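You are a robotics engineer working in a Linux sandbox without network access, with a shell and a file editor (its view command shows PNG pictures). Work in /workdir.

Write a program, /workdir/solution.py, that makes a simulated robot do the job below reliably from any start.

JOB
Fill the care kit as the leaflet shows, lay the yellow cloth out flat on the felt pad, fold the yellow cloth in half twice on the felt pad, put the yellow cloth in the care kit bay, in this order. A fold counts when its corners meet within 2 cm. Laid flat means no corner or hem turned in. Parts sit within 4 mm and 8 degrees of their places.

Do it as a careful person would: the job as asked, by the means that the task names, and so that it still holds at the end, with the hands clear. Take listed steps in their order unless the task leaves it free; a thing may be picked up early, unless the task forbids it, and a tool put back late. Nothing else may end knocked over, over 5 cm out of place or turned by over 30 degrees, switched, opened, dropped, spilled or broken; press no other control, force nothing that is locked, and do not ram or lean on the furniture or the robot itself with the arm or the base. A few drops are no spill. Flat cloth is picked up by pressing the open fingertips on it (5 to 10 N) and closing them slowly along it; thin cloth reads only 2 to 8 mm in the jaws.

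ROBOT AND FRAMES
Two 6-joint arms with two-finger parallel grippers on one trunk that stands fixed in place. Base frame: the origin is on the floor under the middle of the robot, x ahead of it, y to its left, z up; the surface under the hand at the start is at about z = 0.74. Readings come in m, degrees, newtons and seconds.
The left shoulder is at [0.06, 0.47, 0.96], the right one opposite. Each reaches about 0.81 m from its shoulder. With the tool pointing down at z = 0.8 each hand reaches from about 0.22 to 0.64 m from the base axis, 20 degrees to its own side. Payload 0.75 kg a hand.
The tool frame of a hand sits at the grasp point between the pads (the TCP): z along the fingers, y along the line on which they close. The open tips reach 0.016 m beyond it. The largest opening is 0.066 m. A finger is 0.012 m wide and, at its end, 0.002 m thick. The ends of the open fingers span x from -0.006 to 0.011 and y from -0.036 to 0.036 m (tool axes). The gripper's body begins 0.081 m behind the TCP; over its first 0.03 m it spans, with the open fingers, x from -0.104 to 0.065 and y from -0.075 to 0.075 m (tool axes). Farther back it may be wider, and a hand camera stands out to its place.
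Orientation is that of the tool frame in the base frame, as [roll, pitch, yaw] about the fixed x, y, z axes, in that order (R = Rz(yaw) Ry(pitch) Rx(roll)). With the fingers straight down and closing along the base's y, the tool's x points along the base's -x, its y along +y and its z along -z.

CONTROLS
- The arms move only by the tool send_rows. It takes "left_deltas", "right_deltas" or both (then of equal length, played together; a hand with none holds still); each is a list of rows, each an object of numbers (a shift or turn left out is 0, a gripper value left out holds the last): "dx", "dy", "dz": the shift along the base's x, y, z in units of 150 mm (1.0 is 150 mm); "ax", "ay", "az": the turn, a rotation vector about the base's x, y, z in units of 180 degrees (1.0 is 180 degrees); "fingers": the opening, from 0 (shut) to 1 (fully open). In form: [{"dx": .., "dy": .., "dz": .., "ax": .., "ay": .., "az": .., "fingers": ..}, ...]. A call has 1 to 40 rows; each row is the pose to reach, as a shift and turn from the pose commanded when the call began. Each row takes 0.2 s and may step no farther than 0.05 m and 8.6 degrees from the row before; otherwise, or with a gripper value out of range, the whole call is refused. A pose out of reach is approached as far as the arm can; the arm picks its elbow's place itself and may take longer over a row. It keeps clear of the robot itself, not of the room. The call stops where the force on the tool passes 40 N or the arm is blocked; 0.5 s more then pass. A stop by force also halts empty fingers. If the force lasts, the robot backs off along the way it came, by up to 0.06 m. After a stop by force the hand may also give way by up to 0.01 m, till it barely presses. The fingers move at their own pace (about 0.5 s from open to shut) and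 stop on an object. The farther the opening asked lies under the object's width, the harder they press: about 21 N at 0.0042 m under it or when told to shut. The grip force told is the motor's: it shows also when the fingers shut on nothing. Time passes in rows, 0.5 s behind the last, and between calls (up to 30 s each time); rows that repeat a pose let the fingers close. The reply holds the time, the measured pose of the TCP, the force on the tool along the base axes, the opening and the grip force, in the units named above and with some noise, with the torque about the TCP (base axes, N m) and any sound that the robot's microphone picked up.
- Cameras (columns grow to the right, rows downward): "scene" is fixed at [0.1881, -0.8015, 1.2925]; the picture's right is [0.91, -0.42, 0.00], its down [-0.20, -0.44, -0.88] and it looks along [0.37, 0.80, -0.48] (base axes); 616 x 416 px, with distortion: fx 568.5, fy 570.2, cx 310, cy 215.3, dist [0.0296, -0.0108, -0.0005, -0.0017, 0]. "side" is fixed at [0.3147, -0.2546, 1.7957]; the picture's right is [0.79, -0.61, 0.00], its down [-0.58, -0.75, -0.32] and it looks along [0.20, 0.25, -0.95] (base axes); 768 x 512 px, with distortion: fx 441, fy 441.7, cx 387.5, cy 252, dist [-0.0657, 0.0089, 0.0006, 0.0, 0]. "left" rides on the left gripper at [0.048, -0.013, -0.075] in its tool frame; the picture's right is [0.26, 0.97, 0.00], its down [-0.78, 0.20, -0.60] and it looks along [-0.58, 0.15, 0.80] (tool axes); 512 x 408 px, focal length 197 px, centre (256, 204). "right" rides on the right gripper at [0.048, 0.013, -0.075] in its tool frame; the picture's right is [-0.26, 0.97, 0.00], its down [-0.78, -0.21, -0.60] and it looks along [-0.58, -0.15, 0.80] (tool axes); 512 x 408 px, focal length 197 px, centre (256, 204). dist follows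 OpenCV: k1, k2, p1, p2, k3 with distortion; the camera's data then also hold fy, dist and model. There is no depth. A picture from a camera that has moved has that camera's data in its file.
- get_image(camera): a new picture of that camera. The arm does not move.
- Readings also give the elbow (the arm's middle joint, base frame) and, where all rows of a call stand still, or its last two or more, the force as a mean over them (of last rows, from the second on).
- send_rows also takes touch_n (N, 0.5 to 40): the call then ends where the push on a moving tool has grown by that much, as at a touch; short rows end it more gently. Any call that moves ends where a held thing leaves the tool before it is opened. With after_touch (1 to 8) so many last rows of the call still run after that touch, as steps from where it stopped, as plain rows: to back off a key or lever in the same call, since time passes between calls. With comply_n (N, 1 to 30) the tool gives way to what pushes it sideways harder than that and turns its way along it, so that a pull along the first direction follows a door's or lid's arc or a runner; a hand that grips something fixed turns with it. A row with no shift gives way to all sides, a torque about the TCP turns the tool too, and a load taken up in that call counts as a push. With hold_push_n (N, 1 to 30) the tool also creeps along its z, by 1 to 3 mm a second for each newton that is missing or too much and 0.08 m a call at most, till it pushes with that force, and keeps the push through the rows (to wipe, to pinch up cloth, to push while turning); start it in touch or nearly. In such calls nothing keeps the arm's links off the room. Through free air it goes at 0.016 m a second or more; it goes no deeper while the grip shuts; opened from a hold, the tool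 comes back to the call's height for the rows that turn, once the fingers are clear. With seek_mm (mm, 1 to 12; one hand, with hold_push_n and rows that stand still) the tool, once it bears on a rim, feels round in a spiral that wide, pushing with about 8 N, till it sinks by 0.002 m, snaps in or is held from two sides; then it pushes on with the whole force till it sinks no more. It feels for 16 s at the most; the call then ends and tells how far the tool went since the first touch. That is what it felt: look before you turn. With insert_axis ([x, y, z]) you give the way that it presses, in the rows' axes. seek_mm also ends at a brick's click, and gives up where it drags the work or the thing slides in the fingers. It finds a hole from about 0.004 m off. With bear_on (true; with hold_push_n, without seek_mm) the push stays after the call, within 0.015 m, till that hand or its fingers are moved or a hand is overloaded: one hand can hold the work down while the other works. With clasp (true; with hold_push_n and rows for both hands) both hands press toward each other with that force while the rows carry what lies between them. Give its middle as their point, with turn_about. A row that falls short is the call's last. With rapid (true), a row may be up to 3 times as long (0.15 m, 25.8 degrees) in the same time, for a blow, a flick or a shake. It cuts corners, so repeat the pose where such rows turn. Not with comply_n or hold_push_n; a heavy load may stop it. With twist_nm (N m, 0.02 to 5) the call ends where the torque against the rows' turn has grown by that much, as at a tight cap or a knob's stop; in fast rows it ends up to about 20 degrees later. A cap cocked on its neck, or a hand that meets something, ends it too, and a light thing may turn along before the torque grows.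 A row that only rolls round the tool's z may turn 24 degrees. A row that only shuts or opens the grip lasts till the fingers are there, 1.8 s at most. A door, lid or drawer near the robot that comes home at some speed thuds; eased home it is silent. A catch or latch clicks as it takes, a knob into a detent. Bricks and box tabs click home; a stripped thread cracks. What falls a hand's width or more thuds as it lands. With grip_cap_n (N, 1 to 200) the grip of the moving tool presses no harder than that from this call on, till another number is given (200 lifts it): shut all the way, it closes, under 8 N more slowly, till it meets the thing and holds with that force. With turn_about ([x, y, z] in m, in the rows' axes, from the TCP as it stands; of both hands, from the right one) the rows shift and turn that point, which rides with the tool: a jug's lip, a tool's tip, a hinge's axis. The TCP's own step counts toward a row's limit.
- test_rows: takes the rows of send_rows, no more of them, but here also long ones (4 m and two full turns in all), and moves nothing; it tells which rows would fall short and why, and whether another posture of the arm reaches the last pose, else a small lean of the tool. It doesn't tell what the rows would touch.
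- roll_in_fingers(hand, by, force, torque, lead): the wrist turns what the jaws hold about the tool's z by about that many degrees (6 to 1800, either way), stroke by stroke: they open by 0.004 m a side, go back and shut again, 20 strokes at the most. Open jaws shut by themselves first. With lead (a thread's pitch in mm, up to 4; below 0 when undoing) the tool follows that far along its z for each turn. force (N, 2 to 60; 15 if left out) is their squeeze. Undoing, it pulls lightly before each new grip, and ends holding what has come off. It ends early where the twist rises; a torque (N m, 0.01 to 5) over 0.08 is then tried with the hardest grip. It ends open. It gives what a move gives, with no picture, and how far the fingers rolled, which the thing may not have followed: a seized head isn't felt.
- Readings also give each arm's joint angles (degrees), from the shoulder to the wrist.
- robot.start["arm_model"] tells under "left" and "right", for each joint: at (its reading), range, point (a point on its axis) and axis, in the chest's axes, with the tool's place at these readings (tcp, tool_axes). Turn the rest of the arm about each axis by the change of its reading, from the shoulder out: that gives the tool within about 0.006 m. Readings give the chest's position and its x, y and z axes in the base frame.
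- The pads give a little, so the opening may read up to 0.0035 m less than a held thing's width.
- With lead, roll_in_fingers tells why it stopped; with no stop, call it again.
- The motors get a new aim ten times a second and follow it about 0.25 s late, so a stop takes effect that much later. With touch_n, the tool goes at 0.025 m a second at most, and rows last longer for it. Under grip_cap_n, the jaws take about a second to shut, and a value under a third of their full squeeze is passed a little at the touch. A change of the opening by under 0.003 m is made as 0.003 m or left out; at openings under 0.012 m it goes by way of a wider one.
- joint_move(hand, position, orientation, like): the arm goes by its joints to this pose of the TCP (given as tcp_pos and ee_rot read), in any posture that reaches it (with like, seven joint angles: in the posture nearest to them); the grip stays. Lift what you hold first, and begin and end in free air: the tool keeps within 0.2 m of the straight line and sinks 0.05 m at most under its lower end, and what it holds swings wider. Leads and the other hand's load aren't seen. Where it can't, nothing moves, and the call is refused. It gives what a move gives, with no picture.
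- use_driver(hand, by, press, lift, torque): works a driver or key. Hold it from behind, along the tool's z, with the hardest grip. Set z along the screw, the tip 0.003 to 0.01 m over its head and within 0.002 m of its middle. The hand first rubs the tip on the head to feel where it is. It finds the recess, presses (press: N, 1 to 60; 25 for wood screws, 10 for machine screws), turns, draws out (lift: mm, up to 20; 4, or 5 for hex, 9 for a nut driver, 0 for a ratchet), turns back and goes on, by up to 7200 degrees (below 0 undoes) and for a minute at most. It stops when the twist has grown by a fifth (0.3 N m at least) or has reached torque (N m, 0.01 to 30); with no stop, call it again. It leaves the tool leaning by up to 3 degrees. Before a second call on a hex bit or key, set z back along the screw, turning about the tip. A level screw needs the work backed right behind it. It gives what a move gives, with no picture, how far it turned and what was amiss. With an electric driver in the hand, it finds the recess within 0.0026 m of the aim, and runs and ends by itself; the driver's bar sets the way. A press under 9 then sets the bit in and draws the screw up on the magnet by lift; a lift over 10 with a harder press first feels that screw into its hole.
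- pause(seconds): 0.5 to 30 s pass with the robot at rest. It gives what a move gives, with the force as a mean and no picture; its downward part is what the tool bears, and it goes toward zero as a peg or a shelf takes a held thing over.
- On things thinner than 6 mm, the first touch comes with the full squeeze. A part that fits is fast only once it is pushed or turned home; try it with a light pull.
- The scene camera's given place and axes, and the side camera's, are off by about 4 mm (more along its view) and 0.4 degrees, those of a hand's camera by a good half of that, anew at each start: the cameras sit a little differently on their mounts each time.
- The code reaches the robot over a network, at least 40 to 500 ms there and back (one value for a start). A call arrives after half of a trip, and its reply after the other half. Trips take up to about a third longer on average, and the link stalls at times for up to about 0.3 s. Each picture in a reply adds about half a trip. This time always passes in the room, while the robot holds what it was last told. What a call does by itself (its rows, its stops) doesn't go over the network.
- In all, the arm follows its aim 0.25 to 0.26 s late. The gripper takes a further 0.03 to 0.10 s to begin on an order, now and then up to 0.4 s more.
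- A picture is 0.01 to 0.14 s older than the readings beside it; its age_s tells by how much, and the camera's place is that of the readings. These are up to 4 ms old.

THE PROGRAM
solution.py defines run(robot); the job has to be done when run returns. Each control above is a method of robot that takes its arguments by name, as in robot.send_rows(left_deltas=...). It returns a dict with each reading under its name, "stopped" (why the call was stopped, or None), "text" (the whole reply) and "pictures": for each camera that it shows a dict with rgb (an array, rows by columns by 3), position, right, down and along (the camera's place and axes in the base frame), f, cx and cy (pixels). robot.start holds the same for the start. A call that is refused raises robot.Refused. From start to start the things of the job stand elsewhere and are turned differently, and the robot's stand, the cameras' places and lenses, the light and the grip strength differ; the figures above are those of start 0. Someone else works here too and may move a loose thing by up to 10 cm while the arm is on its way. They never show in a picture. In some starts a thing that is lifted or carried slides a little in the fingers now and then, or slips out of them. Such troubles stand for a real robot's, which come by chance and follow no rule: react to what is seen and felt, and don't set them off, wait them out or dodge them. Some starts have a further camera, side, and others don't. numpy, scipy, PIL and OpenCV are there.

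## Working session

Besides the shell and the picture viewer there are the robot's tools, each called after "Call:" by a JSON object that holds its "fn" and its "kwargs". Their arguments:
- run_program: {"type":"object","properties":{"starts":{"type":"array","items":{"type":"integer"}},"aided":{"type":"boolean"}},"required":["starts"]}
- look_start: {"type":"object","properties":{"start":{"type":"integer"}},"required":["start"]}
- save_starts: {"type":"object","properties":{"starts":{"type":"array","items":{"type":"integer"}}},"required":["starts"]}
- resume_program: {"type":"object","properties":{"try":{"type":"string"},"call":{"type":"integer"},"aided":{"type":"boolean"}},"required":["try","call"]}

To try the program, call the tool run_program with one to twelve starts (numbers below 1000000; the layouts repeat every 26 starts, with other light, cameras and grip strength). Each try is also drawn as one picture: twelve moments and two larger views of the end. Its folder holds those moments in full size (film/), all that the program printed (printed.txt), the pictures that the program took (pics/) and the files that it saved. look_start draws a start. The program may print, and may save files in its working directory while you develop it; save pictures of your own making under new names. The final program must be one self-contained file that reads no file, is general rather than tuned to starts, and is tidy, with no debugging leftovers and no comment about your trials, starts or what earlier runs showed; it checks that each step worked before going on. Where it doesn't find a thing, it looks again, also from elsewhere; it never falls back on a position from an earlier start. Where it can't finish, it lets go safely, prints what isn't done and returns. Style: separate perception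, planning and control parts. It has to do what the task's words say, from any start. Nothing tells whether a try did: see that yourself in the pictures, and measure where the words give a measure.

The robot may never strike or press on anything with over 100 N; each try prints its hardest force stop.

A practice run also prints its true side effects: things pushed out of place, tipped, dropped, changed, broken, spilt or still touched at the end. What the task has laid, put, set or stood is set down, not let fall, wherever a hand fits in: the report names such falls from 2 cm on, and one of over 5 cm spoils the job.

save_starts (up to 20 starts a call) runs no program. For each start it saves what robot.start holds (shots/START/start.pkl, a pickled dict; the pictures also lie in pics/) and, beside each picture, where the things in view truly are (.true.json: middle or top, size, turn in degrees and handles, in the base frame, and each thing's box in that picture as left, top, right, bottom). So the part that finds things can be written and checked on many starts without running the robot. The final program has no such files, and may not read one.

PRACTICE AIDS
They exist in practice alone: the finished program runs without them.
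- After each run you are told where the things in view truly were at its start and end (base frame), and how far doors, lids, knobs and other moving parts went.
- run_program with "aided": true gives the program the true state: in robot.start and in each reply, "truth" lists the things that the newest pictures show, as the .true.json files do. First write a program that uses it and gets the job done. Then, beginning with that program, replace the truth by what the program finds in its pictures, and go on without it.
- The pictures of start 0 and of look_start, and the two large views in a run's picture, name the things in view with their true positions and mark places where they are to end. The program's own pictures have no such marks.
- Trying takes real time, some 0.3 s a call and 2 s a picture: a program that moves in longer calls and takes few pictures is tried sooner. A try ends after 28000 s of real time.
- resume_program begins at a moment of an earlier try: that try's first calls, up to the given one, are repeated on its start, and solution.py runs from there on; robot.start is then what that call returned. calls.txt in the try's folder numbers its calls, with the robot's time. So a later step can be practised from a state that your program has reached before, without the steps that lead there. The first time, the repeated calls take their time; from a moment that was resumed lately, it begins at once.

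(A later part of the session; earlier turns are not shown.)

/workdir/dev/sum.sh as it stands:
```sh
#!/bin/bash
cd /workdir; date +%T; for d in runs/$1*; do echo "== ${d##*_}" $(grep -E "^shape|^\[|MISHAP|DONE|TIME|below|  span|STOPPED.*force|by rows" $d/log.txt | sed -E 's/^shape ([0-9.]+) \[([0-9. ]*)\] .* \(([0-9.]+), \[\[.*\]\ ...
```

```bash
cd /workdir; dev/sum.sh 100
```

```text
05:36:28
== start0 <0.2 40,89,181> 38:catch 47:apex .278 67:nb .197 MISHAP the cloth is not in the fingers 103:put_down <0.7 147,255,363> 120:catch 130:apex .309 152:nb .225 MISHAP the cloth is not in the fingers 191:put_down <0.76 178,256,367> 207:catch 217:apex .303 237:nb .187 MISHAP the cloth is not in the fingers 275:put_down <0.64 185,226,326> 292:catch 302:apex .295 322:nb .312 336:catch 346:apex .307 366:nb .197 MISHAP the cloth is not in the fingers 402:put_down TIME (0.77,[188,249,257,262,328,347])
== start1 <0.2 40,89,181> 36:catch 54:apex .282 75:nb .187 96:flat .208 <0.97 256,258,388> 127:flat .206 <0.97 269,269,388>
== start10 <0.2 40,89,181> 36:catch 45:apex .256 65:nb .19 MISHAP the cloth is not in the fingers 102:put_down <0.79 166,233,331> 118:catch MISHAP no corner is caught 148:put_down <0.41 63,66,246> 164:catch 173:apex .189 193:nb .188 MISHAP the cloth is not in the fingers 230:put_down <0.75 193,217,336> 247:catch 257:apex .305 277:nb .228 289:catch 317:apex .304 336:nb .203 349:catch 359:apex .321 379:nb .227 MISHAP the corner is no longer where it was 394:put_down TIME (0.81,[168,263,263,268,305,367])
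== start13 <0.2 40,89,181> 36:catch 45:apex .275 64:nb .199 86:flat .203 <0.98 246,259,386> 117:flat .208 <1.0 261,262,387> 148:flat .208 <0.99 257,266,388>
== start16 <0.2 40,89,181> 37:catch MISHAP no corner is caught 51:put_down <0.43 65,106,204> 68:catch 77:apex .203 95:nb .302 110:catch 120:apex .282 155:nb .178 168:catch 178:apex .201 196:nb .253 216:flat .201 <0.93 225,266,375> 245:flat .192 <0.9 234,245,374> 268:catch 278:apex .273 298:nb .321 315:catch MISHAP no corner is caught 330:put_down TIME (0.29,[72,83,84,153,209,235])
== start2 <0.2 40,89,181> 37:catch 50:apex .281 70:nb .213 MISHAP the cloth is not in the fingers 107:put_down <0.79 194,256,375> 128:catch MISHAP no corner is caught 143:put_down <0.49 72,104,319> 160:catch 169:apex .285 188:nb .178 200:catch 210:apex .303 229:nb .177 242:catch MISHAP no corner is caught 257:put_down <0.22 76,101,247> 273:catch MISHAP no corner is caught 287:put_down TIME (0.22,[74,108,113,158,171,231])
== start3 <0.2 40,89,181> 36:catch 45:apex .287 65:nb .2 MISHAP the corner is no longer where it was 82:put_down <0.6 72,232,282> 97:catch 107:apex .299 128:nb .193 MISHAP the cloth is not in the fingers 166:put_down <0.57 101,173,264> 182:catch 192:apex .29 211:nb .19 by rows refused: it found no way there; nothing moved [72. 46. 46. -0. 74. 1.] [ 84. 59. 51. -47. 46. 7 MISHAP the corner is no longer where it was 228:put_down <0.61 98,205,287> 249:catch 259:apex .219 277:nb .152 MISHAP the corner is no longer where it was 292:put_down TIME (0.69,[199,202,240,241,308,312])
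== start4 <0.2 40,89,181> 37:catch MISHAP no corner is caught 66:put_down <0.41 66,108,208> 82:catch 91:apex .293 111:nb .21 MISHAP the corner is no longer where it was 127:put_down <0.83 172,251,333> 141:catch by rows refused: it found no way there; nothing moved [ 28. 5. 87. 57. 62. -74.] [ 69. -10. 104. -37. 152:apex .283 171:nb .215 MISHAP the cloth is not in the fingers 208:put_down <0.81 155,248,337> MISHAP the cloth is not in the fingers 241:put_down by rows refused: it found no way there; nothing moved [ 75. 48. 23. -16. 69. 40.] [ 0. -16. 119. 0. STOPPED stopped (right hand): the force on the tool passed its limit at 40 N ( MISHAP stopped (right hand): the force on the tool passed its limit at 40 N (the readings are from after the s 248:put_down <0.81 155,248,337> 269:catch 279:apex .282 297:nb .192 MISHAP the cloth is not in the fingers 335:put_down TIME (0.44,[135,147,218,227,269,276])
== start5 <0.2 40,89,181> 36:catch 45:apex .285 64:nb .206 MISHAP the cloth is not in the fingers 100:put_down <0.77 158,244,348> 117:catch 145:apex .312 164:nb .224 MISHAP the cloth is not in the fingers 201:put_down <0.82 187,249,376> 218:catch 228:apex .303 248:nb .198 261:catch 280:apex .307 300:nb .193 320:flat .21 (right hand): the force on the tool passed its limit MISHAP stopped in row 6 (right hand): the force on the tool passed its limit at 40 N (the readings are from af 327:put_down .216 TIME (0.84,[196,242,259,260,334,340])
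== start6 <0.2 40,89,181> 38:catch by rows refused: it found no way there; nothing moved [ 69. -9. 103. -38. 34. 45.] [ 24. 17. 70. 58. 59:apex .303 81:nb .189 102:flat .204 <0.9 237,244,374> 131:flat .198 <0.94 246,264,371> 162:flat .198 <0.98 265,265,382>
== start8 <0.2 40,89,181> 36:catch 45:apex .263 64:nb .209 MISHAP the cloth is not in the fingers 101:put_down <0.74 158,255,362> 117:catch MISHAP no corner is caught 142:put_down <0.43 57,72,247> 158:catch 185:apex .222 213:nb .197 MISHAP the cloth is not in the fingers 251:put_down <0.61 127,177,296> 267:catch 277:apex .255 296:nb .172 310:catch by rows refused: it found no way there; nothing moved [ 83. 8. 81. -79. 68. 85.] [ 24. 17. 69. 58. MISHAP no corner is caught 341:put_down TIME (0.21,[17,103,149,162,180,187])
== start9 <0.2 40,89,181> 37:catch 46:apex .276 66:nb .196 78:catch 88:apex .312 MISHAP the cloth is not in the fingers 108:put_down <0.52 39,221,375> 126:catch 136:apex .297 163:nb .194 176:catch 186:apex .311 205:nb .196 217:catch 227:apex .312 246:nb .191 MISHAP no two nbing corners are found 258:put_down TIME (0.84,[242,245,251,261,349,356])
```

```bash
cd /workdir; wc -l dev/src/*.py; cat dev/src/g_cloth.py
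```

```text
   194 dev/src/a_geometry.py
   295 dev/src/b_models.py
   602 dev/src/c_perception.py
   169 dev/src/c_sight.py
   203 dev/src/d_planning.py
   271 dev/src/d_zcloth.py
   160 dev/src/e_control.py
   196 dev/src/e_zcloth.py
   157 dev/src/f_job.py
   234 dev/src/g_cloth.py
  2481 total


# ======================================================================================
# The job: the cloth
# ======================================================================================


class ClothWork:
    """Looks at the cloth, takes the one step that its state asks for, and looks again.

    `stage` is the last state that was seen on the pad: None, or the number of folds."""

    def __init__(self, job):
        self.job, self.scene = job, job.scene
        self.left, self.right = self.arms = job.arms
        self.hands = Pinches(job.scene, job.travel)
        self.around, self.stage, self.unravelled, self.flattened = None, None, 0, 0

    @property
    def pad(self):
        pose = self.scene.things["pad"].pose
        return upright(*pose.p[:2], FELT, wrap(pose.yaw, np.pi))

    @property
    def bay(self):
        pose = self.scene.things["tray"].pose @ upright(*BAY.centre, BAY.bottom)
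        return upright(*pose.p, wrap(pose.yaw, np.pi / 2))

    def on_pad(self, x=0.0, y=0.0, yaw=0.0):
        """A pose relative to where the middle of the flat cloth's near hem is to lie."""
        return self.pad @ upright(*(np.array([0.014 + x, 0.016 + CLOTH_SIDE / 2 + y]) - PAD.solids[0].half), 0, yaw)

    def off_pad(self, cloth):
        """The shift that brings all of the cloth well onto the pad; none if it lies on it."""
        points, half = self.pad.local(cloth.outline)[:, :2], PAD.solids[0].half
        if (np.abs(points) < half - 0.001).all():
            return np.zeros(3)
        return self.pad.R @ np.r_[np.maximum(0, 0.012 - half - points.min(0)) - np.maximum(0, points.max(0) + 0.012 - half), 0]

    def view(self, arm, target, distance):
        """A view from above, square to the table, with the other hand blanked out."""
        other = self.job.other(arm)
        turn = -15 - bearing(target - arm.kin.shoulder) / DEG if arm is self.left else 0
        view = self.job.look_at(arm, target, distance, turn, -5, alone=other not in self.hands.grips)
        view.hide_arm(other)
        return view

    def look(self, around, distance=0.5):
        """The cloth, from as many views as it takes to see all of it."""
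        views, places = [], [around, self.pad.p, self.pad.p - [0.22, 0, 0], self.bay.p]
        while places and len(views) < 5:
            place = places.pop(0)
            arm = self.right if place[1] < self.bay.p[1] + 0.07 else self.left
            arm = self.job.other(arm) if arm in self.hands.grips else arm
            views.append(self.view(arm, place, distance))
            cloth = Cloth(views, self.scene)
            if cloth.found and (not cloth.cut.any() or self.hands.grips or len(views) == 5):
                SHOW(cloth, views)
                return cloth
            if cloth.found:
                places.insert(0, cloth.outline[cloth.cut].mean(0))
        raise Mishap("the cloth is not found")

    def step(self):
        """Tells whether the cloth lies folded in the bay, and otherwise brings it a step nearer to that."""
        if self.around is None:
            self.around = self.pad.p
            self.scene.table_edge = table_edge(self.view(self.left, self.pad.p - [0.25, 0, 0], 0.4))
        cloth = self.look(self.around, 0.5 if self.stage is None else 0.36)
        self.around, folds = cloth.middle, cloth.folds()
        if folds is None or (folds > 0 and (self.stage is None or folds > self.stage + 1)):
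            self.stage = None
            self.open_up(cloth)
        elif folds == 0 and self.stage != 0 and self.off_pad(cloth).any():
            self.slide(cloth, self.off_pad(cloth))
        elif folds == 2 and cloth.beyond(self.bay, BAY.half) < 0.012:
            return True
        else:
            self.stage = folds
            (self.fold_once, self.fold_again, self.stow)[folds](cloth)
        return False

    def lay(self, lay, wish):
        """Lifts the cloth, draws it taut, and lays it down in the lane nearest to a wished one."""
        hands = self.hands
        span = np.clip(hands.span - 0.005, 0.12, 0.3)
        lane = lay.lane(self.scene, self.arms, span, wish)
        self.around = lane.apply([np.mean(lay.area, axis=0)[0], 0, 0])
        top = lay.stops(lane, hands.grips, span)[0]
        if len(hands.grips) == 2:
            hands.carry([halfway(hands.now(), top), top], pace=0.035)
            span = hands.stretch(self.left, self.right)
            lane = lay.lane(self.scene, self.arms, span, wish)
        stops = lay.stops(lane, hands.grips, span)
        hands.carry(stops[:1])
        self.job.link.call("pause", seconds=0.5)
        hands.carry(stops[1:])
        return lane

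    def put_down(self):
        """Lets go of the cloth, after trailing it down if it hangs."""
        hands = self.hands
        for arm in [arm for arm in hands.grips if not hands.holds(arm)]:
            hands.release(arm, push=0)
            self.job.park(arm)
        if any(spot.p[2] > FELT + 0.08 for spot in hands.now().values()):
            self.lay(TRIANGLE, self.on_pad(-0.06))
        if hands.grips:
            hands.release(*hands.grips, push=0)

    def slide(self, cloth, shift):
        """One stroke that draws the flat cloth along, by the edge or the corner that leads."""
        box, sides = cloth.box()
        way = unit(box.R.T @ shift)
        handle = way / np.max(np.abs(way[:2]) / (sides / 2 - 0.025))
        start = box.apply(handle - way * 0.035 * np.abs(np.sin(2 * bearing(way))))
        stroke = unit(shift) * min(np.linalg.norm(shift) + 0.01, 0.15)
        LOG("  slide", start.round(3), shift.round(3), round(box.yaw / DEG))
        self.hands.slide(self.left, cloth, start, start + stroke)
        self.around = cloth.middle + stroke

    # ---- laying it out

    def open_up(self, cloth):
        """Lays it flat by two corners that lie open, or smooths it by a stroke, or else unravels it in the air."""
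        if self.flattened < 3 and (pair := near_corners(cloth, self.right, self.left, self.scene)):
            self.hands.pinch(pair)
            return self.lay_flat()
        if cloth.area > 0.9 * CLOTH_SIDE ** 2 and np.linalg.norm(self.off_pad(cloth)) > 0.03:
            return self.slide(cloth, self.off_pad(cloth))
        self.unravelled, self.flattened = self.unravelled + 1, 0
        self.hands.pinch({self.left: first_pinch(cloth, self.left, self.scene, self.unravelled)})
        for _ in range(3):
            self.catch_lowest()
            self.take_apex()
            if self.take_neighbour():
                return self.lay_flat()
        raise Mishap("no two neighbouring corners are found")

    def catch_lowest(self):
        """The left hand holds the cloth up, and the right one catches what hangs lowest."""
        top = np.array([0.43, 0.08, TABLE + 0.6])
        self.job.park(self.right)
        rise = self.hands.now(0.3)
        self.hands.carry([rise, {self.left: nip(top, rise[self.left].yaw)}], pace=0.04)
        for turns in ((30, -15), (45, 0), (20, -30)):
            with suppress(Mishap):
                views = [self.job.look_at(self.right, top - UP * 0.29, 0.3, turn, 60, alone=False) for turn in turns]
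                if self.hands.catch(self.right, views, top):
                    return
        self.job.park(self.right)
        raise Mishap("no corner is caught")

    def take_apex(self):
        """Lays the cloth down from any two points; the left hand takes the corner that comes to lie open."""
        lane = self.lay(TRIANGLE, self.on_pad(-0.06))
        self.hands.release(self.left, push=0)
        corner = apex(self.look(lane.apply([0.15, 0.03, 0]), 0.36), lane, tip_of(self.right.pose), self.left, self.scene)
        self.hands.pinch({self.left: corner}, turn=135 * DEG)

    def take_neighbour(self):
        """Lays the hem down that hangs from the left hand; the right hand takes its other corner, if it lies open."""
        lane = self.lay(SLANT, self.on_pad(-0.02, -0.12, 55 * DEG))
        self.hands.release(self.right, push=0)
        spot = self.hands.now()[self.left]
        self.hands.carry([{self.left: spot.shifted(lane.R @ [0.11, 0, -0.025])}])
        cloth = self.look(spot.p - 0.1 * lane.R[:, 0] - 0.05 * UP, 0.28)
        corner = neighbour(cloth, tip_of(self.left.pose), self.right, self.scene)
        if corner:
            self.hands.pinch({self.right: corner})
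        return corner is not None

    def lay_flat(self):
        self.flattened += 1
        self.lay(FLAT, self.on_pad())
        self.hands.release(*self.arms)

    # ---- folding it

    def fold_once(self, cloth):
        """Lifts the near corners, lays half of the cloth down again, and brings them down on the other two."""
        right, _, _, left = cloth.quadrangle()
        if pinch_cost(self.right, right, self.scene) > 12:
            outward = (pinch_spot(right, self.scene).p - self.right.kin.shoulder) * [1, 1, 0]
            return self.slide(cloth, -unit([1, 0.5, 0]) * max(0.01, 1.3 * (np.linalg.norm(outward) - 0.71)))
        self.hands.pinch({self.right: right, self.left: left})
        for _ in range(4):
            if hem := self.lower_hem(self.lay(HALF, self.on_pad(0.02, 0.01))):
                self.hands.carry(ONTO_HEM.stops(hem, self.arms, self.hands.span), pace=0.015)
                LOG("  over", REL())
                return self.hands.release(*self.arms)
        raise Mishap("the lower corners don't lie open")

    def lower_hem(self, lane):
        """The lane at the middle of the hem that lies; None unless the left hand's camera sees both corners open."""
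        below, aim = {}, self.left.pose.R
        for arm, side, turn, lean, tilt in ((self.left, 1, -85, -28, 5), (self.right, -1, -60, 40, 15)):
            self.hands.turn(self.left, lane.R @ rot_y(tilt * DEG) @ tool_rotation(turn * DEG, lean * DEG))
            view = self.scene.look(self.left)
            view.hide_arm(self.right)
            below[arm] = Cloth([view], self.scene).corner_near(lane.apply([0, side * CLOTH_SIDE / 2, 0]), 0.06)
        self.hands.turn(self.left, aim)
        LOG("  below", [corner and ((lane.local(corner.point) * 1000).round().tolist(), round(float(corner.flaw), 1), TRUE(corner.point)) for corner in below.values()])
        if not all(corner and corner.flaw < 1.4 for corner in below.values()):
            return None
        hem = below[self.right].point - below[self.left].point
        middle = below[self.left].point + unit(hem) * (CLOTH_SIDE / 2 - 0.002)
        return upright(*middle[:2], FELT, bearing(hem) + np.pi / 2) if np.linalg.norm(hem) > CLOTH_SIDE - 0.018 else None

    def fold_again(self, cloth):
        """Scoops up the right end of the strip, and turns it over onto the left end."""
        start, stops = arch(cloth, self.scene)
        self.hands.scoop(self.left, cloth, start, 1.3 * DEG)
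        self.hands.carry([{self.left: stop} for stop in stops])
        self.hands.release(self.left, gap=0.03, outward=-1)
        self.around = (cloth.middle + stops[-1].p) / 2

    # ---- stowing it

    def stow(self, cloth):
        """Scoops up the last crease, and draws the folded cloth after it toward the bay and over its rim."""
        near, far = (corner.point for corner in cloth.quadrangle()[:2])
        inward = unit(np.cross(UP, far - near))
        start = nip(self.scene.ground((near + far) / 2 + inward * BITE), bearing(inward))
        arm, stops = drag(start, self.bay, self.right, self.left, self.hands.obstacles)
        LOG("  stow", arm.hand, [self.bay.local(stop.p).round(3).tolist() for stop in stops])
        self.hands.scoop(arm, cloth, start, 3 * DEG, gap=2 * BITE)
        self.hands.carry([{arm: stop} for stop in stops], pace=0.015)
        self.hands.release(arm, gap=0.03, push=2)
        self.around = stops[-1].apply([CLOTH_SIDE / 4 - BITE, 0, 0])


def SHOW(cloth, views):
    pass
```

```bash
cd /workdir; cat dev/src/d_zcloth.py
```

```text
# ======================================================================================
# Planning: postures for hands that work on the cloth, and lanes to lay it down in
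# ======================================================================================

INSET = 0.036       # how far along its two hems a corner is held
PINCH_GAP = 0.042
BITE = 0.025        # how far inside its crease the folded cloth is held


def nip(tip, inward, dip=0.0):
    """The pose of a pinched spot of the cloth. Its x points into the cloth, and dips by an angle."""
    return Pose(rot_z(inward) @ rot_y(dip), np.array(tip, float))


def tip_of(pose):
    return pose.apply(TIPS)


def pinch_spot(corner, scene):
    depth = INSET * np.sqrt(2) if corner.angle < 130 * DEG else 0.022
    return nip(scene.ground(corner.point + corner.inward * depth), bearing(corner.inward))


def pinch_cost(arm, corner, scene):
    """How awkward it is for an arm to pinch a corner; infinite where it can't, or the fingers have no room."""
    spot, things = pinch_spot(corner, scene), scene.others("pad")
    fingers = spot.apply(list(itertools.product((-0.03, 0.01), (-0.033, 0.033), [0.01])))
    return min(pinch_options(arm.kin, spot, things)[1], default=np.inf) if room(fingers, things).min() > 0.002 else np.inf


def tip_options(kin, tip, R, costs, things, near=None, turn=0.0):
    """The best postures that bring the fingertips to a point in one of many rotations, and their costs.

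    They are near to a given posture, and leave room for a later turn about the vertical."""
    postures, span = kin.postures(R, tip - R @ TIPS)
    postures = postures[:, 0]
    roll = np.maximum(np.abs(postures[:, 5]), np.abs(postures[:, 5] - kin.side * turn))
    costs = costs + (np.maximum(0, span - 0.58) / 0.012) ** 2 + (postures[:, 3] / (60 * DEG)) ** 2
    costs += (np.maximum(0, 25 * DEG - postures[:, 4]) / (10 * DEG)) ** 2 + (roll / (110 * DEG)) ** 4
    if near is not None:
        costs += (((postures - near)[:, 3:] / (50 * DEG)) ** 2).sum(1)
    usable = np.flatnonzero(kin.within_limits(postures) & (span < 0.598) & (postures[:, 4] > 6 * DEG))
    best = usable[np.argsort(costs[usable])[:300]]
    _, joints, R, tcp = kin.chain(postures[best])
    body = room(BODY_POINTS @ R.swapaxes(-1, -2) + tcp[:, None], things).min(1)
    forearm = room(np.linspace(joints[:, 2], joints[:, 3], 8, axis=1), things).min(1) - FOREARM_RADIUS
    space = np.minimum(body, forearm)
    costs = costs[best] + (np.maximum(0, 0.02 - space) / 0.006) ** 2
    return postures[best][space > 0.005], costs[space > 0.005]


def pinch_options(kin, spot, things, turn=0.0):
    """Postures to pinch or press a spot in: the jaws close level and about across its x."""
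    skew, lean, back = np.array(list(itertools.product(range(-45, 46, 5), range(-40, 56, 2), (0, 180)))).T
    R = tool_rotation(spot.yaw + (skew + back) * DEG, lean * DEG)
    return tip_options(kin, spot.p, R, (skew / 14) ** 2 + (lean / 25) ** 2 + back / 120, things, turn=turn)


def scoop_options(kin, spot, things, tilt):
    """Postures to scoop up an edge in: the jaws close along the spot's x, the inner finger raised by a tilt."""
    side, lean = np.array(list(itertools.product((-90, 90), range(-40, 56, 2)))).T
    R = rot_exp(-tilt * spot.R[:, 1]) @ tool_rotation(spot.yaw + side * DEG, lean * DEG)
    return tip_options(kin, spot.p, R, (lean / 25) ** 2, things)


def catch_options(kin, point, things):
    """Postures to take hold of a hanging tip in, with the fingers about level."""
    turn, lean = np.array(list(itertools.product(range(0, 71, 5), range(70, 101, 5)))).T
    R = tool_rotation(bearing(point - kin.shoulder) - kin.side * turn * DEG, lean * DEG)
    return tip_options(kin, point, R, ((turn - 40) / 30) ** 2 + ((lean - 85) / 12) ** 2, things)


def carry_options(kin, spot, grip, things, near):
    """Postures to hold a spot in. The lower it is, the closer the hand keeps to the rotation that it asks for."""
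    turn, out, aside = np.array(list(itertools.product(range(-60, 61, 12), range(-36, 100, 4), range(-40, 41, 10)))).T * DEG
    outward = unit((spot.p - kin.shoulder) * [1, 1, 0])
    R = rot_exp(out[:, None] * np.cross(outward, UP) + aside[:, None] * outward) @ rot_z(turn) @ spot.R @ grip
    slack = np.interp(spot.p[2] - FELT, [0.02, 0.12], [12 * DEG, 30 * DEG])
    return tip_options(kin, spot.p, R, (turn ** 2 + out ** 2 + aside ** 2) / slack ** 2, things, near)


def gripper_balls(kin, postures):
    _, _, R, tcp = kin.chain(postures)
    return BALLS[:, :3] @ R.swapaxes(-1, -2) + tcp[:, None]


def side_by_side(options):
    """From each arm's postures and costs, the cheapest choice that keeps the grippers apart: (cost, postures)."""
    if not all(len(costs) for _, costs in options.values()):
        return np.inf, None
    if len(options) == 1:
        (arm, (postures, costs)), = options.items()
        return costs.min(), {arm: postures[np.argmin(costs)]}
    one, other = (gripper_balls(arm.kin, postures) for arm, (postures, _) in options.items())
    apart = np.min([cdist(one[:, i], other[:, j]) - BALLS[i, 3] - BALLS[j, 3]
                    for i, j in itertools.product(range(len(BALLS)), repeat=2)], axis=0)
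    costs = np.add.outer(*[costs for _, costs in options.values()]) + (np.maximum(0, 0.03 - apart) / 0.008) ** 2
    costs[apart < 0.008] = np.inf
    choice = np.unravel_index(np.argmin(costs), costs.shape)
    return costs[choice], {arm: postures[i] for (arm, (postures, _)), i in zip(options.items(), choice)}


def tip_line(ways, pace):
    """For arms that move in step from one posture to another: the postures that keep the tips on straight lines."""
    ends = {arm: [arm.kin.forward(posture) @ Pose(np.eye(3), TIPS) for posture in way] for arm, way in ways.items()}
    steps = {arm: start.step_to(end) for arm, (start, end) in ends.items()}
    count = int(max(max(np.linalg.norm(step[3:]) / pace, np.linalg.norm(step[:3]) / (6 * DEG)) for step in steps.values())) + 1
    lines = {}
    for arm, step in steps.items():
        poses = [ends[arm][0].nudged(step * share) for share in np.arange(1, count + 1) / count]
        lines[arm] = [arm.kin.postures(pose.R, pose.apply(-TIPS))[0][0] for pose in poses]
    return lines


def halfway(start, end):
    """A stop between two stops of both hands: well over the table, and with the hands as far apart."""
    tips = np.array([[stop[arm].p for arm in end] for stop in (start, end)])
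    across = tips[:, 1] - tips[:, 0]
    half = unit(across.sum(0)) * np.linalg.norm(across, axis=1).min() / 2
    middle = np.maximum(tips.mean((0, 1)), [0, -np.inf, FELT + 0.22])
    return {arm: Pose(start[arm].nudged(start[arm].step_to(end[arm]) / 2).R, middle + side * half) for arm, side in zip(end, (-1, 1))}


def overreach(kin, tips):
    """How far fingertips lie outside of what an arm reaches with ease."""
    distance = np.linalg.norm((tips - kin.shoulder)[..., :2], axis=-1)
    farthest = np.interp(tips[..., 2] - FELT, [0, 0.05, 0.11, 0.2], [0.70, 0.745, 0.775, 0.79])
    return np.maximum(0, np.maximum(distance - farthest, 0.18 - distance))


@dataclass
class Lay:
    """A way to lay the cloth down, in the frame of a lane.

    The hands pass in step through `path`, as x and height, to either side of the lane's x. The cloth will run from
    the right and the left one in the directions `splay`; while it hangs, they aim in the directions `aloft`. The
    corners `area` are to lie on the bare top, and `corners` tells which hand is to pinch the cloth next, and where.
    In these points, y counts in half widths."""

    path: list
    splay: tuple
    aloft: tuple
    area: list
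    corners: dict
    turns: range = range(-20, 21, 5)

    def stops(self, lane, arms, span):
        def spot(x, height, side):
            return lane @ nip([x, (side - 0.5) * span, height], np.interp(height, [0.035, 0.2], [self.splay[side], self.aloft[side]]) * DEG)

        return [{arm: spot(x, height, int(arm.hand == "left")) for arm in arms} for x, height in self.path]

    def lane(self, scene, arms, span, wish):
        """The lane nearest to a wished one in which the arms reach and the cloth has room."""
        offsets = np.arange(-0.26, 0.13, 0.01)
        ways = np.array(list(itertools.product(offsets, offsets, np.array(self.turns) * DEG)))
        R, p = rot_z(ways[:, 2]) @ wish.R, wish.p + ways * [1, 1, 0]

        def placed(points):
            return np.array(points, float) @ R.swapaxes(-1, -2) + p[:, None]

        def flat(points):
            return np.c_[points, np.zeros(len(points))] * [1, span / 2 + INSET, 0]

        costs, tall = ((ways / [0.06, 0.06, 8 * DEG]) ** 2).sum(1), scene.others("pad", "tray")
        for arm in arms:
            tips = placed([stop[arm].p for stop in self.stops(upright(0, 0, 0), arms, span)])
            costs += (overreach(arm.kin, tips).max(1) / 0.002) ** 2
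            costs += sum((np.maximum(0, 0.045 - thing.distance(tips[:, -2:]).min(1)) / 0.003) ** 2 for thing in tall)
            if arm.hand in self.corners:
                corner = placed(flat([self.corners[arm.hand]]))[:, 0]
                costs += ((overreach(arm.kin, corner + 0.025 * unit(corner - arm.kin.shoulder))) / 0.005) ** 2
                costs += (np.maximum(0, 0.04 - scene.from_pad_edge(corner)) / 0.012) ** 2
        area = flat(self.area)
        area = placed(np.linspace(area, np.roll(area, 1, 0), 6, endpoint=False).reshape(-1, 3))
        from_tray = (np.abs(scene.things["tray"].pose.local(area)[..., :2]) - TRAY.solids[0].half).max(-1).min(1)
        costs += (np.maximum(0, 0.025 - from_tray) / 0.008) ** 2
        costs += sum((np.maximum(0, 0.025 - thing.distance(area + UP * 0.03).min(1)) / 0.003) ** 2 for thing in tall)
        costs += (np.maximum(0, scene.table_edge + 0.015 - area[..., 0].min(1)) / 0.008) ** 2
        best = np.argmin(costs)
        LOG("lane", p[best].round(3), round(bearing(R[best][:, 0]) / DEG), round(costs[best], 1))
        return Pose(R[best], scene.ground(p[best]))


def _across(near, far):
    return [(near, -1), (far, -1), (far, 1), (near, 1)]


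_NEAR_CORNERS = {"right": (INSET, -0.75), "left": (INSET, 0.75)}
# From any two points far apart: a corner comes to point away from the robot.
TRIANGLE = Lay([(0.27, 0.27), (0.27, 0.22), (0.20, 0.18), (0.04, 0.035), (0, 0.012)], (60, -60), (60, -60),
               [(0, -1), (0.22, 0), (0, 1)], {"left": (0.15, 0)})
# With a corner in the left hand: its neighbour lands open where the right hand reaches it.
SLANT = Lay([(-0.075, 0.29), (-0.075, 0.25), (-0.01, 0.215), (0.13, 0.09), (0.13, 0.05)], (15, -135), (15, -135),
            [(-0.01, 1), (-0.01, 0.4), (0.1, 0.4), (0.25, 1)], {"right": (INSET, 0.8)}, range(-10, 16, 5))
# From two neighbouring corners: all of it lands flat, or its lower half does, with the hem toward the robot.
FLAT = Lay([(0.335, 0.29), (0.335, 0.25), (0.265, 0.215), (0.08, 0.035), (INSET, 0.007)], (45, -45), (45, -80),
           _across(0, 0.31), _NEAR_CORNERS)
HALF = Lay([(-0.02, 0.29), (-0.02, 0.25), (0.045, 0.215), (0.125, 0.1), (0.118, 0.09)], (45, -45), (70, -80),
           _across(0, 0.15), {})
ONTO_HEM = Lay([(INSET, 0.03), (INSET, 0.01)], (45, -45), (45, -45), _across(0, 0.15), {})


def near_corners(cloth, right_arm, left_arm, scene):
    """Two open corners, one for each arm, that lie a side apart with the cloth spread beyond them; or None."""
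    for right, left in itertools.permutations([corner for corner in cloth.corners if corner.flaw < 1.3], 2):
        across = left.point - right.point
        onward = unit(np.cross(across, UP))
        if (0.88 < np.linalg.norm(across) / CLOTH_SIDE < 1.03 and across[1] > 0.15 and cloth.area > 0.7 * CLOTH_SIDE ** 2
                and ((cloth.outline - right.point) @ onward).min() > -0.035
                and pinch_cost(right_arm, right, scene) + pinch_cost(left_arm, left, scene) < 25):
            return {right_arm: right, left_arm: left}
    return None


def apex(cloth, lane, held, arm, scene):
    """The most promising corner that points along a lane, far from a held point."""
    options = [corner for corner in cloth.corners if corner.flaw < 2.6 and np.linalg.norm(corner.point - held) > 0.15
               and corner.inward @ lane.R[:, 0] < -0.3 and pinch_cost(arm, corner, scene) < 25]
    return min(options, default=cloth.tip(lane.R[:, 0]), key=lambda corner: max(corner.flaw, 0.8) - min(corner.lengths.min(), 0.08) / 0.06
               - min(np.linalg.norm(corner.point - held), 0.26) / 0.1)


def neighbour(cloth, held, arm, scene):
    """The open corner from which a whole hem runs to a held one, with the cloth on its right; or None."""
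    options = [corner for corner in cloth.corners if corner.flaw < 1.5 and 0.21 < np.linalg.norm(corner.point - held) < 0.265
               and abs(wrap(bearing(held - corner.point) - bearing(corner.inward) - 41 * DEG)) < 15 * DEG
               and corner.lengths[1] > 0.09 and pinch_cost(arm, corner, scene) < 25]
    return min(options, key=lambda corner: corner.flaw, default=None)


def first_pinch(cloth, arm, scene, attempt):
    """Where to take up a heap: at best a hem near a corner that lies open, else any corner or edge. Later attempts vary."""
    options = [(3 + min(corner.flaw, 3), corner) for corner in cloth.corners]
    options += [(7, cloth.tip(heading_vector(turn * DEG))) for turn in range(0, 360, 45)]
    for corner in cloth.corners:
        for edge, other, length in zip(corner.edges, corner.edges[::-1], corner.lengths):
            along = min(length - 0.027, 0.06)
            if corner.flaw < 1.2 and along > 0.03:
                hem = Corner.straight(corner.point + edge * along, unit(other - edge * (other @ edge)))
                options.append((corner.flaw + (0.06 - along) / 0.03, hem))
    costs = [cost + RANDOM.uniform(0, attempt - 1) + pinch_cost(arm, corner, scene) / 8 for cost, corner in options]
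    return options[np.argmin(costs)][1]


def arch(strip, scene, share=0.36):
    """Where to scoop up the right end of a strip, and the stops that turn it over onto the left end."""
    near, far, far_goal, near_goal = (corner.point for corner in strip.quadrangle())
    way = unit(near_goal - near)
    start = scene.ground(near + share * (far - near) + way * 0.02)
    end = scene.ground(near_goal + unit(far_goal - near_goal) * share * np.linalg.norm(far - near) - way * 0.021)
    path = [(0.02, 0.02, 10), (0.1, 0.04, 35), (0.3, 0.05, 50), (0.6, 0.05, 50), (0.9, 0.045, 50), (1, 0.035, 45), (1, 0.012, 35)]
    return nip(start, bearing(way)), [nip(start + (end - start) * done + UP * height, bearing(way), dip * DEG) for done, height, dip in path]


def drag(start, bay, right_arm, left_arm, things):
    """The arm that draws the folded cloth on from a spot by its crease, and its stops.

    Where neither arm reaches both ends, the left one brings it to the side of the tray."""
    def spots(path):
        path = [nip(start.p + UP * 0.02, start.yaw)] + [bay @ nip([0, y, z], 90 * DEG) for y, z in path if y < bay.local(start.p)[1] - 0.01]
        return path + [path[-1].raised(-0.012)]

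    into_bay = spots([(0.14, 0.035), (0.10, 0.045), (0.02, 0.04), (-0.042, 0.025)])
    if overreach(left_arm.kin, into_bay[-1].p) < 0.022:
        return left_arm, into_bay
    if len(scoop_options(right_arm.kin, start, things, 3 * DEG)[0]):
        return right_arm, into_bay
    return left_arm, spots([(TRAY.solids[0].half[1] + 0.042 + BITE, 0.018)])
```

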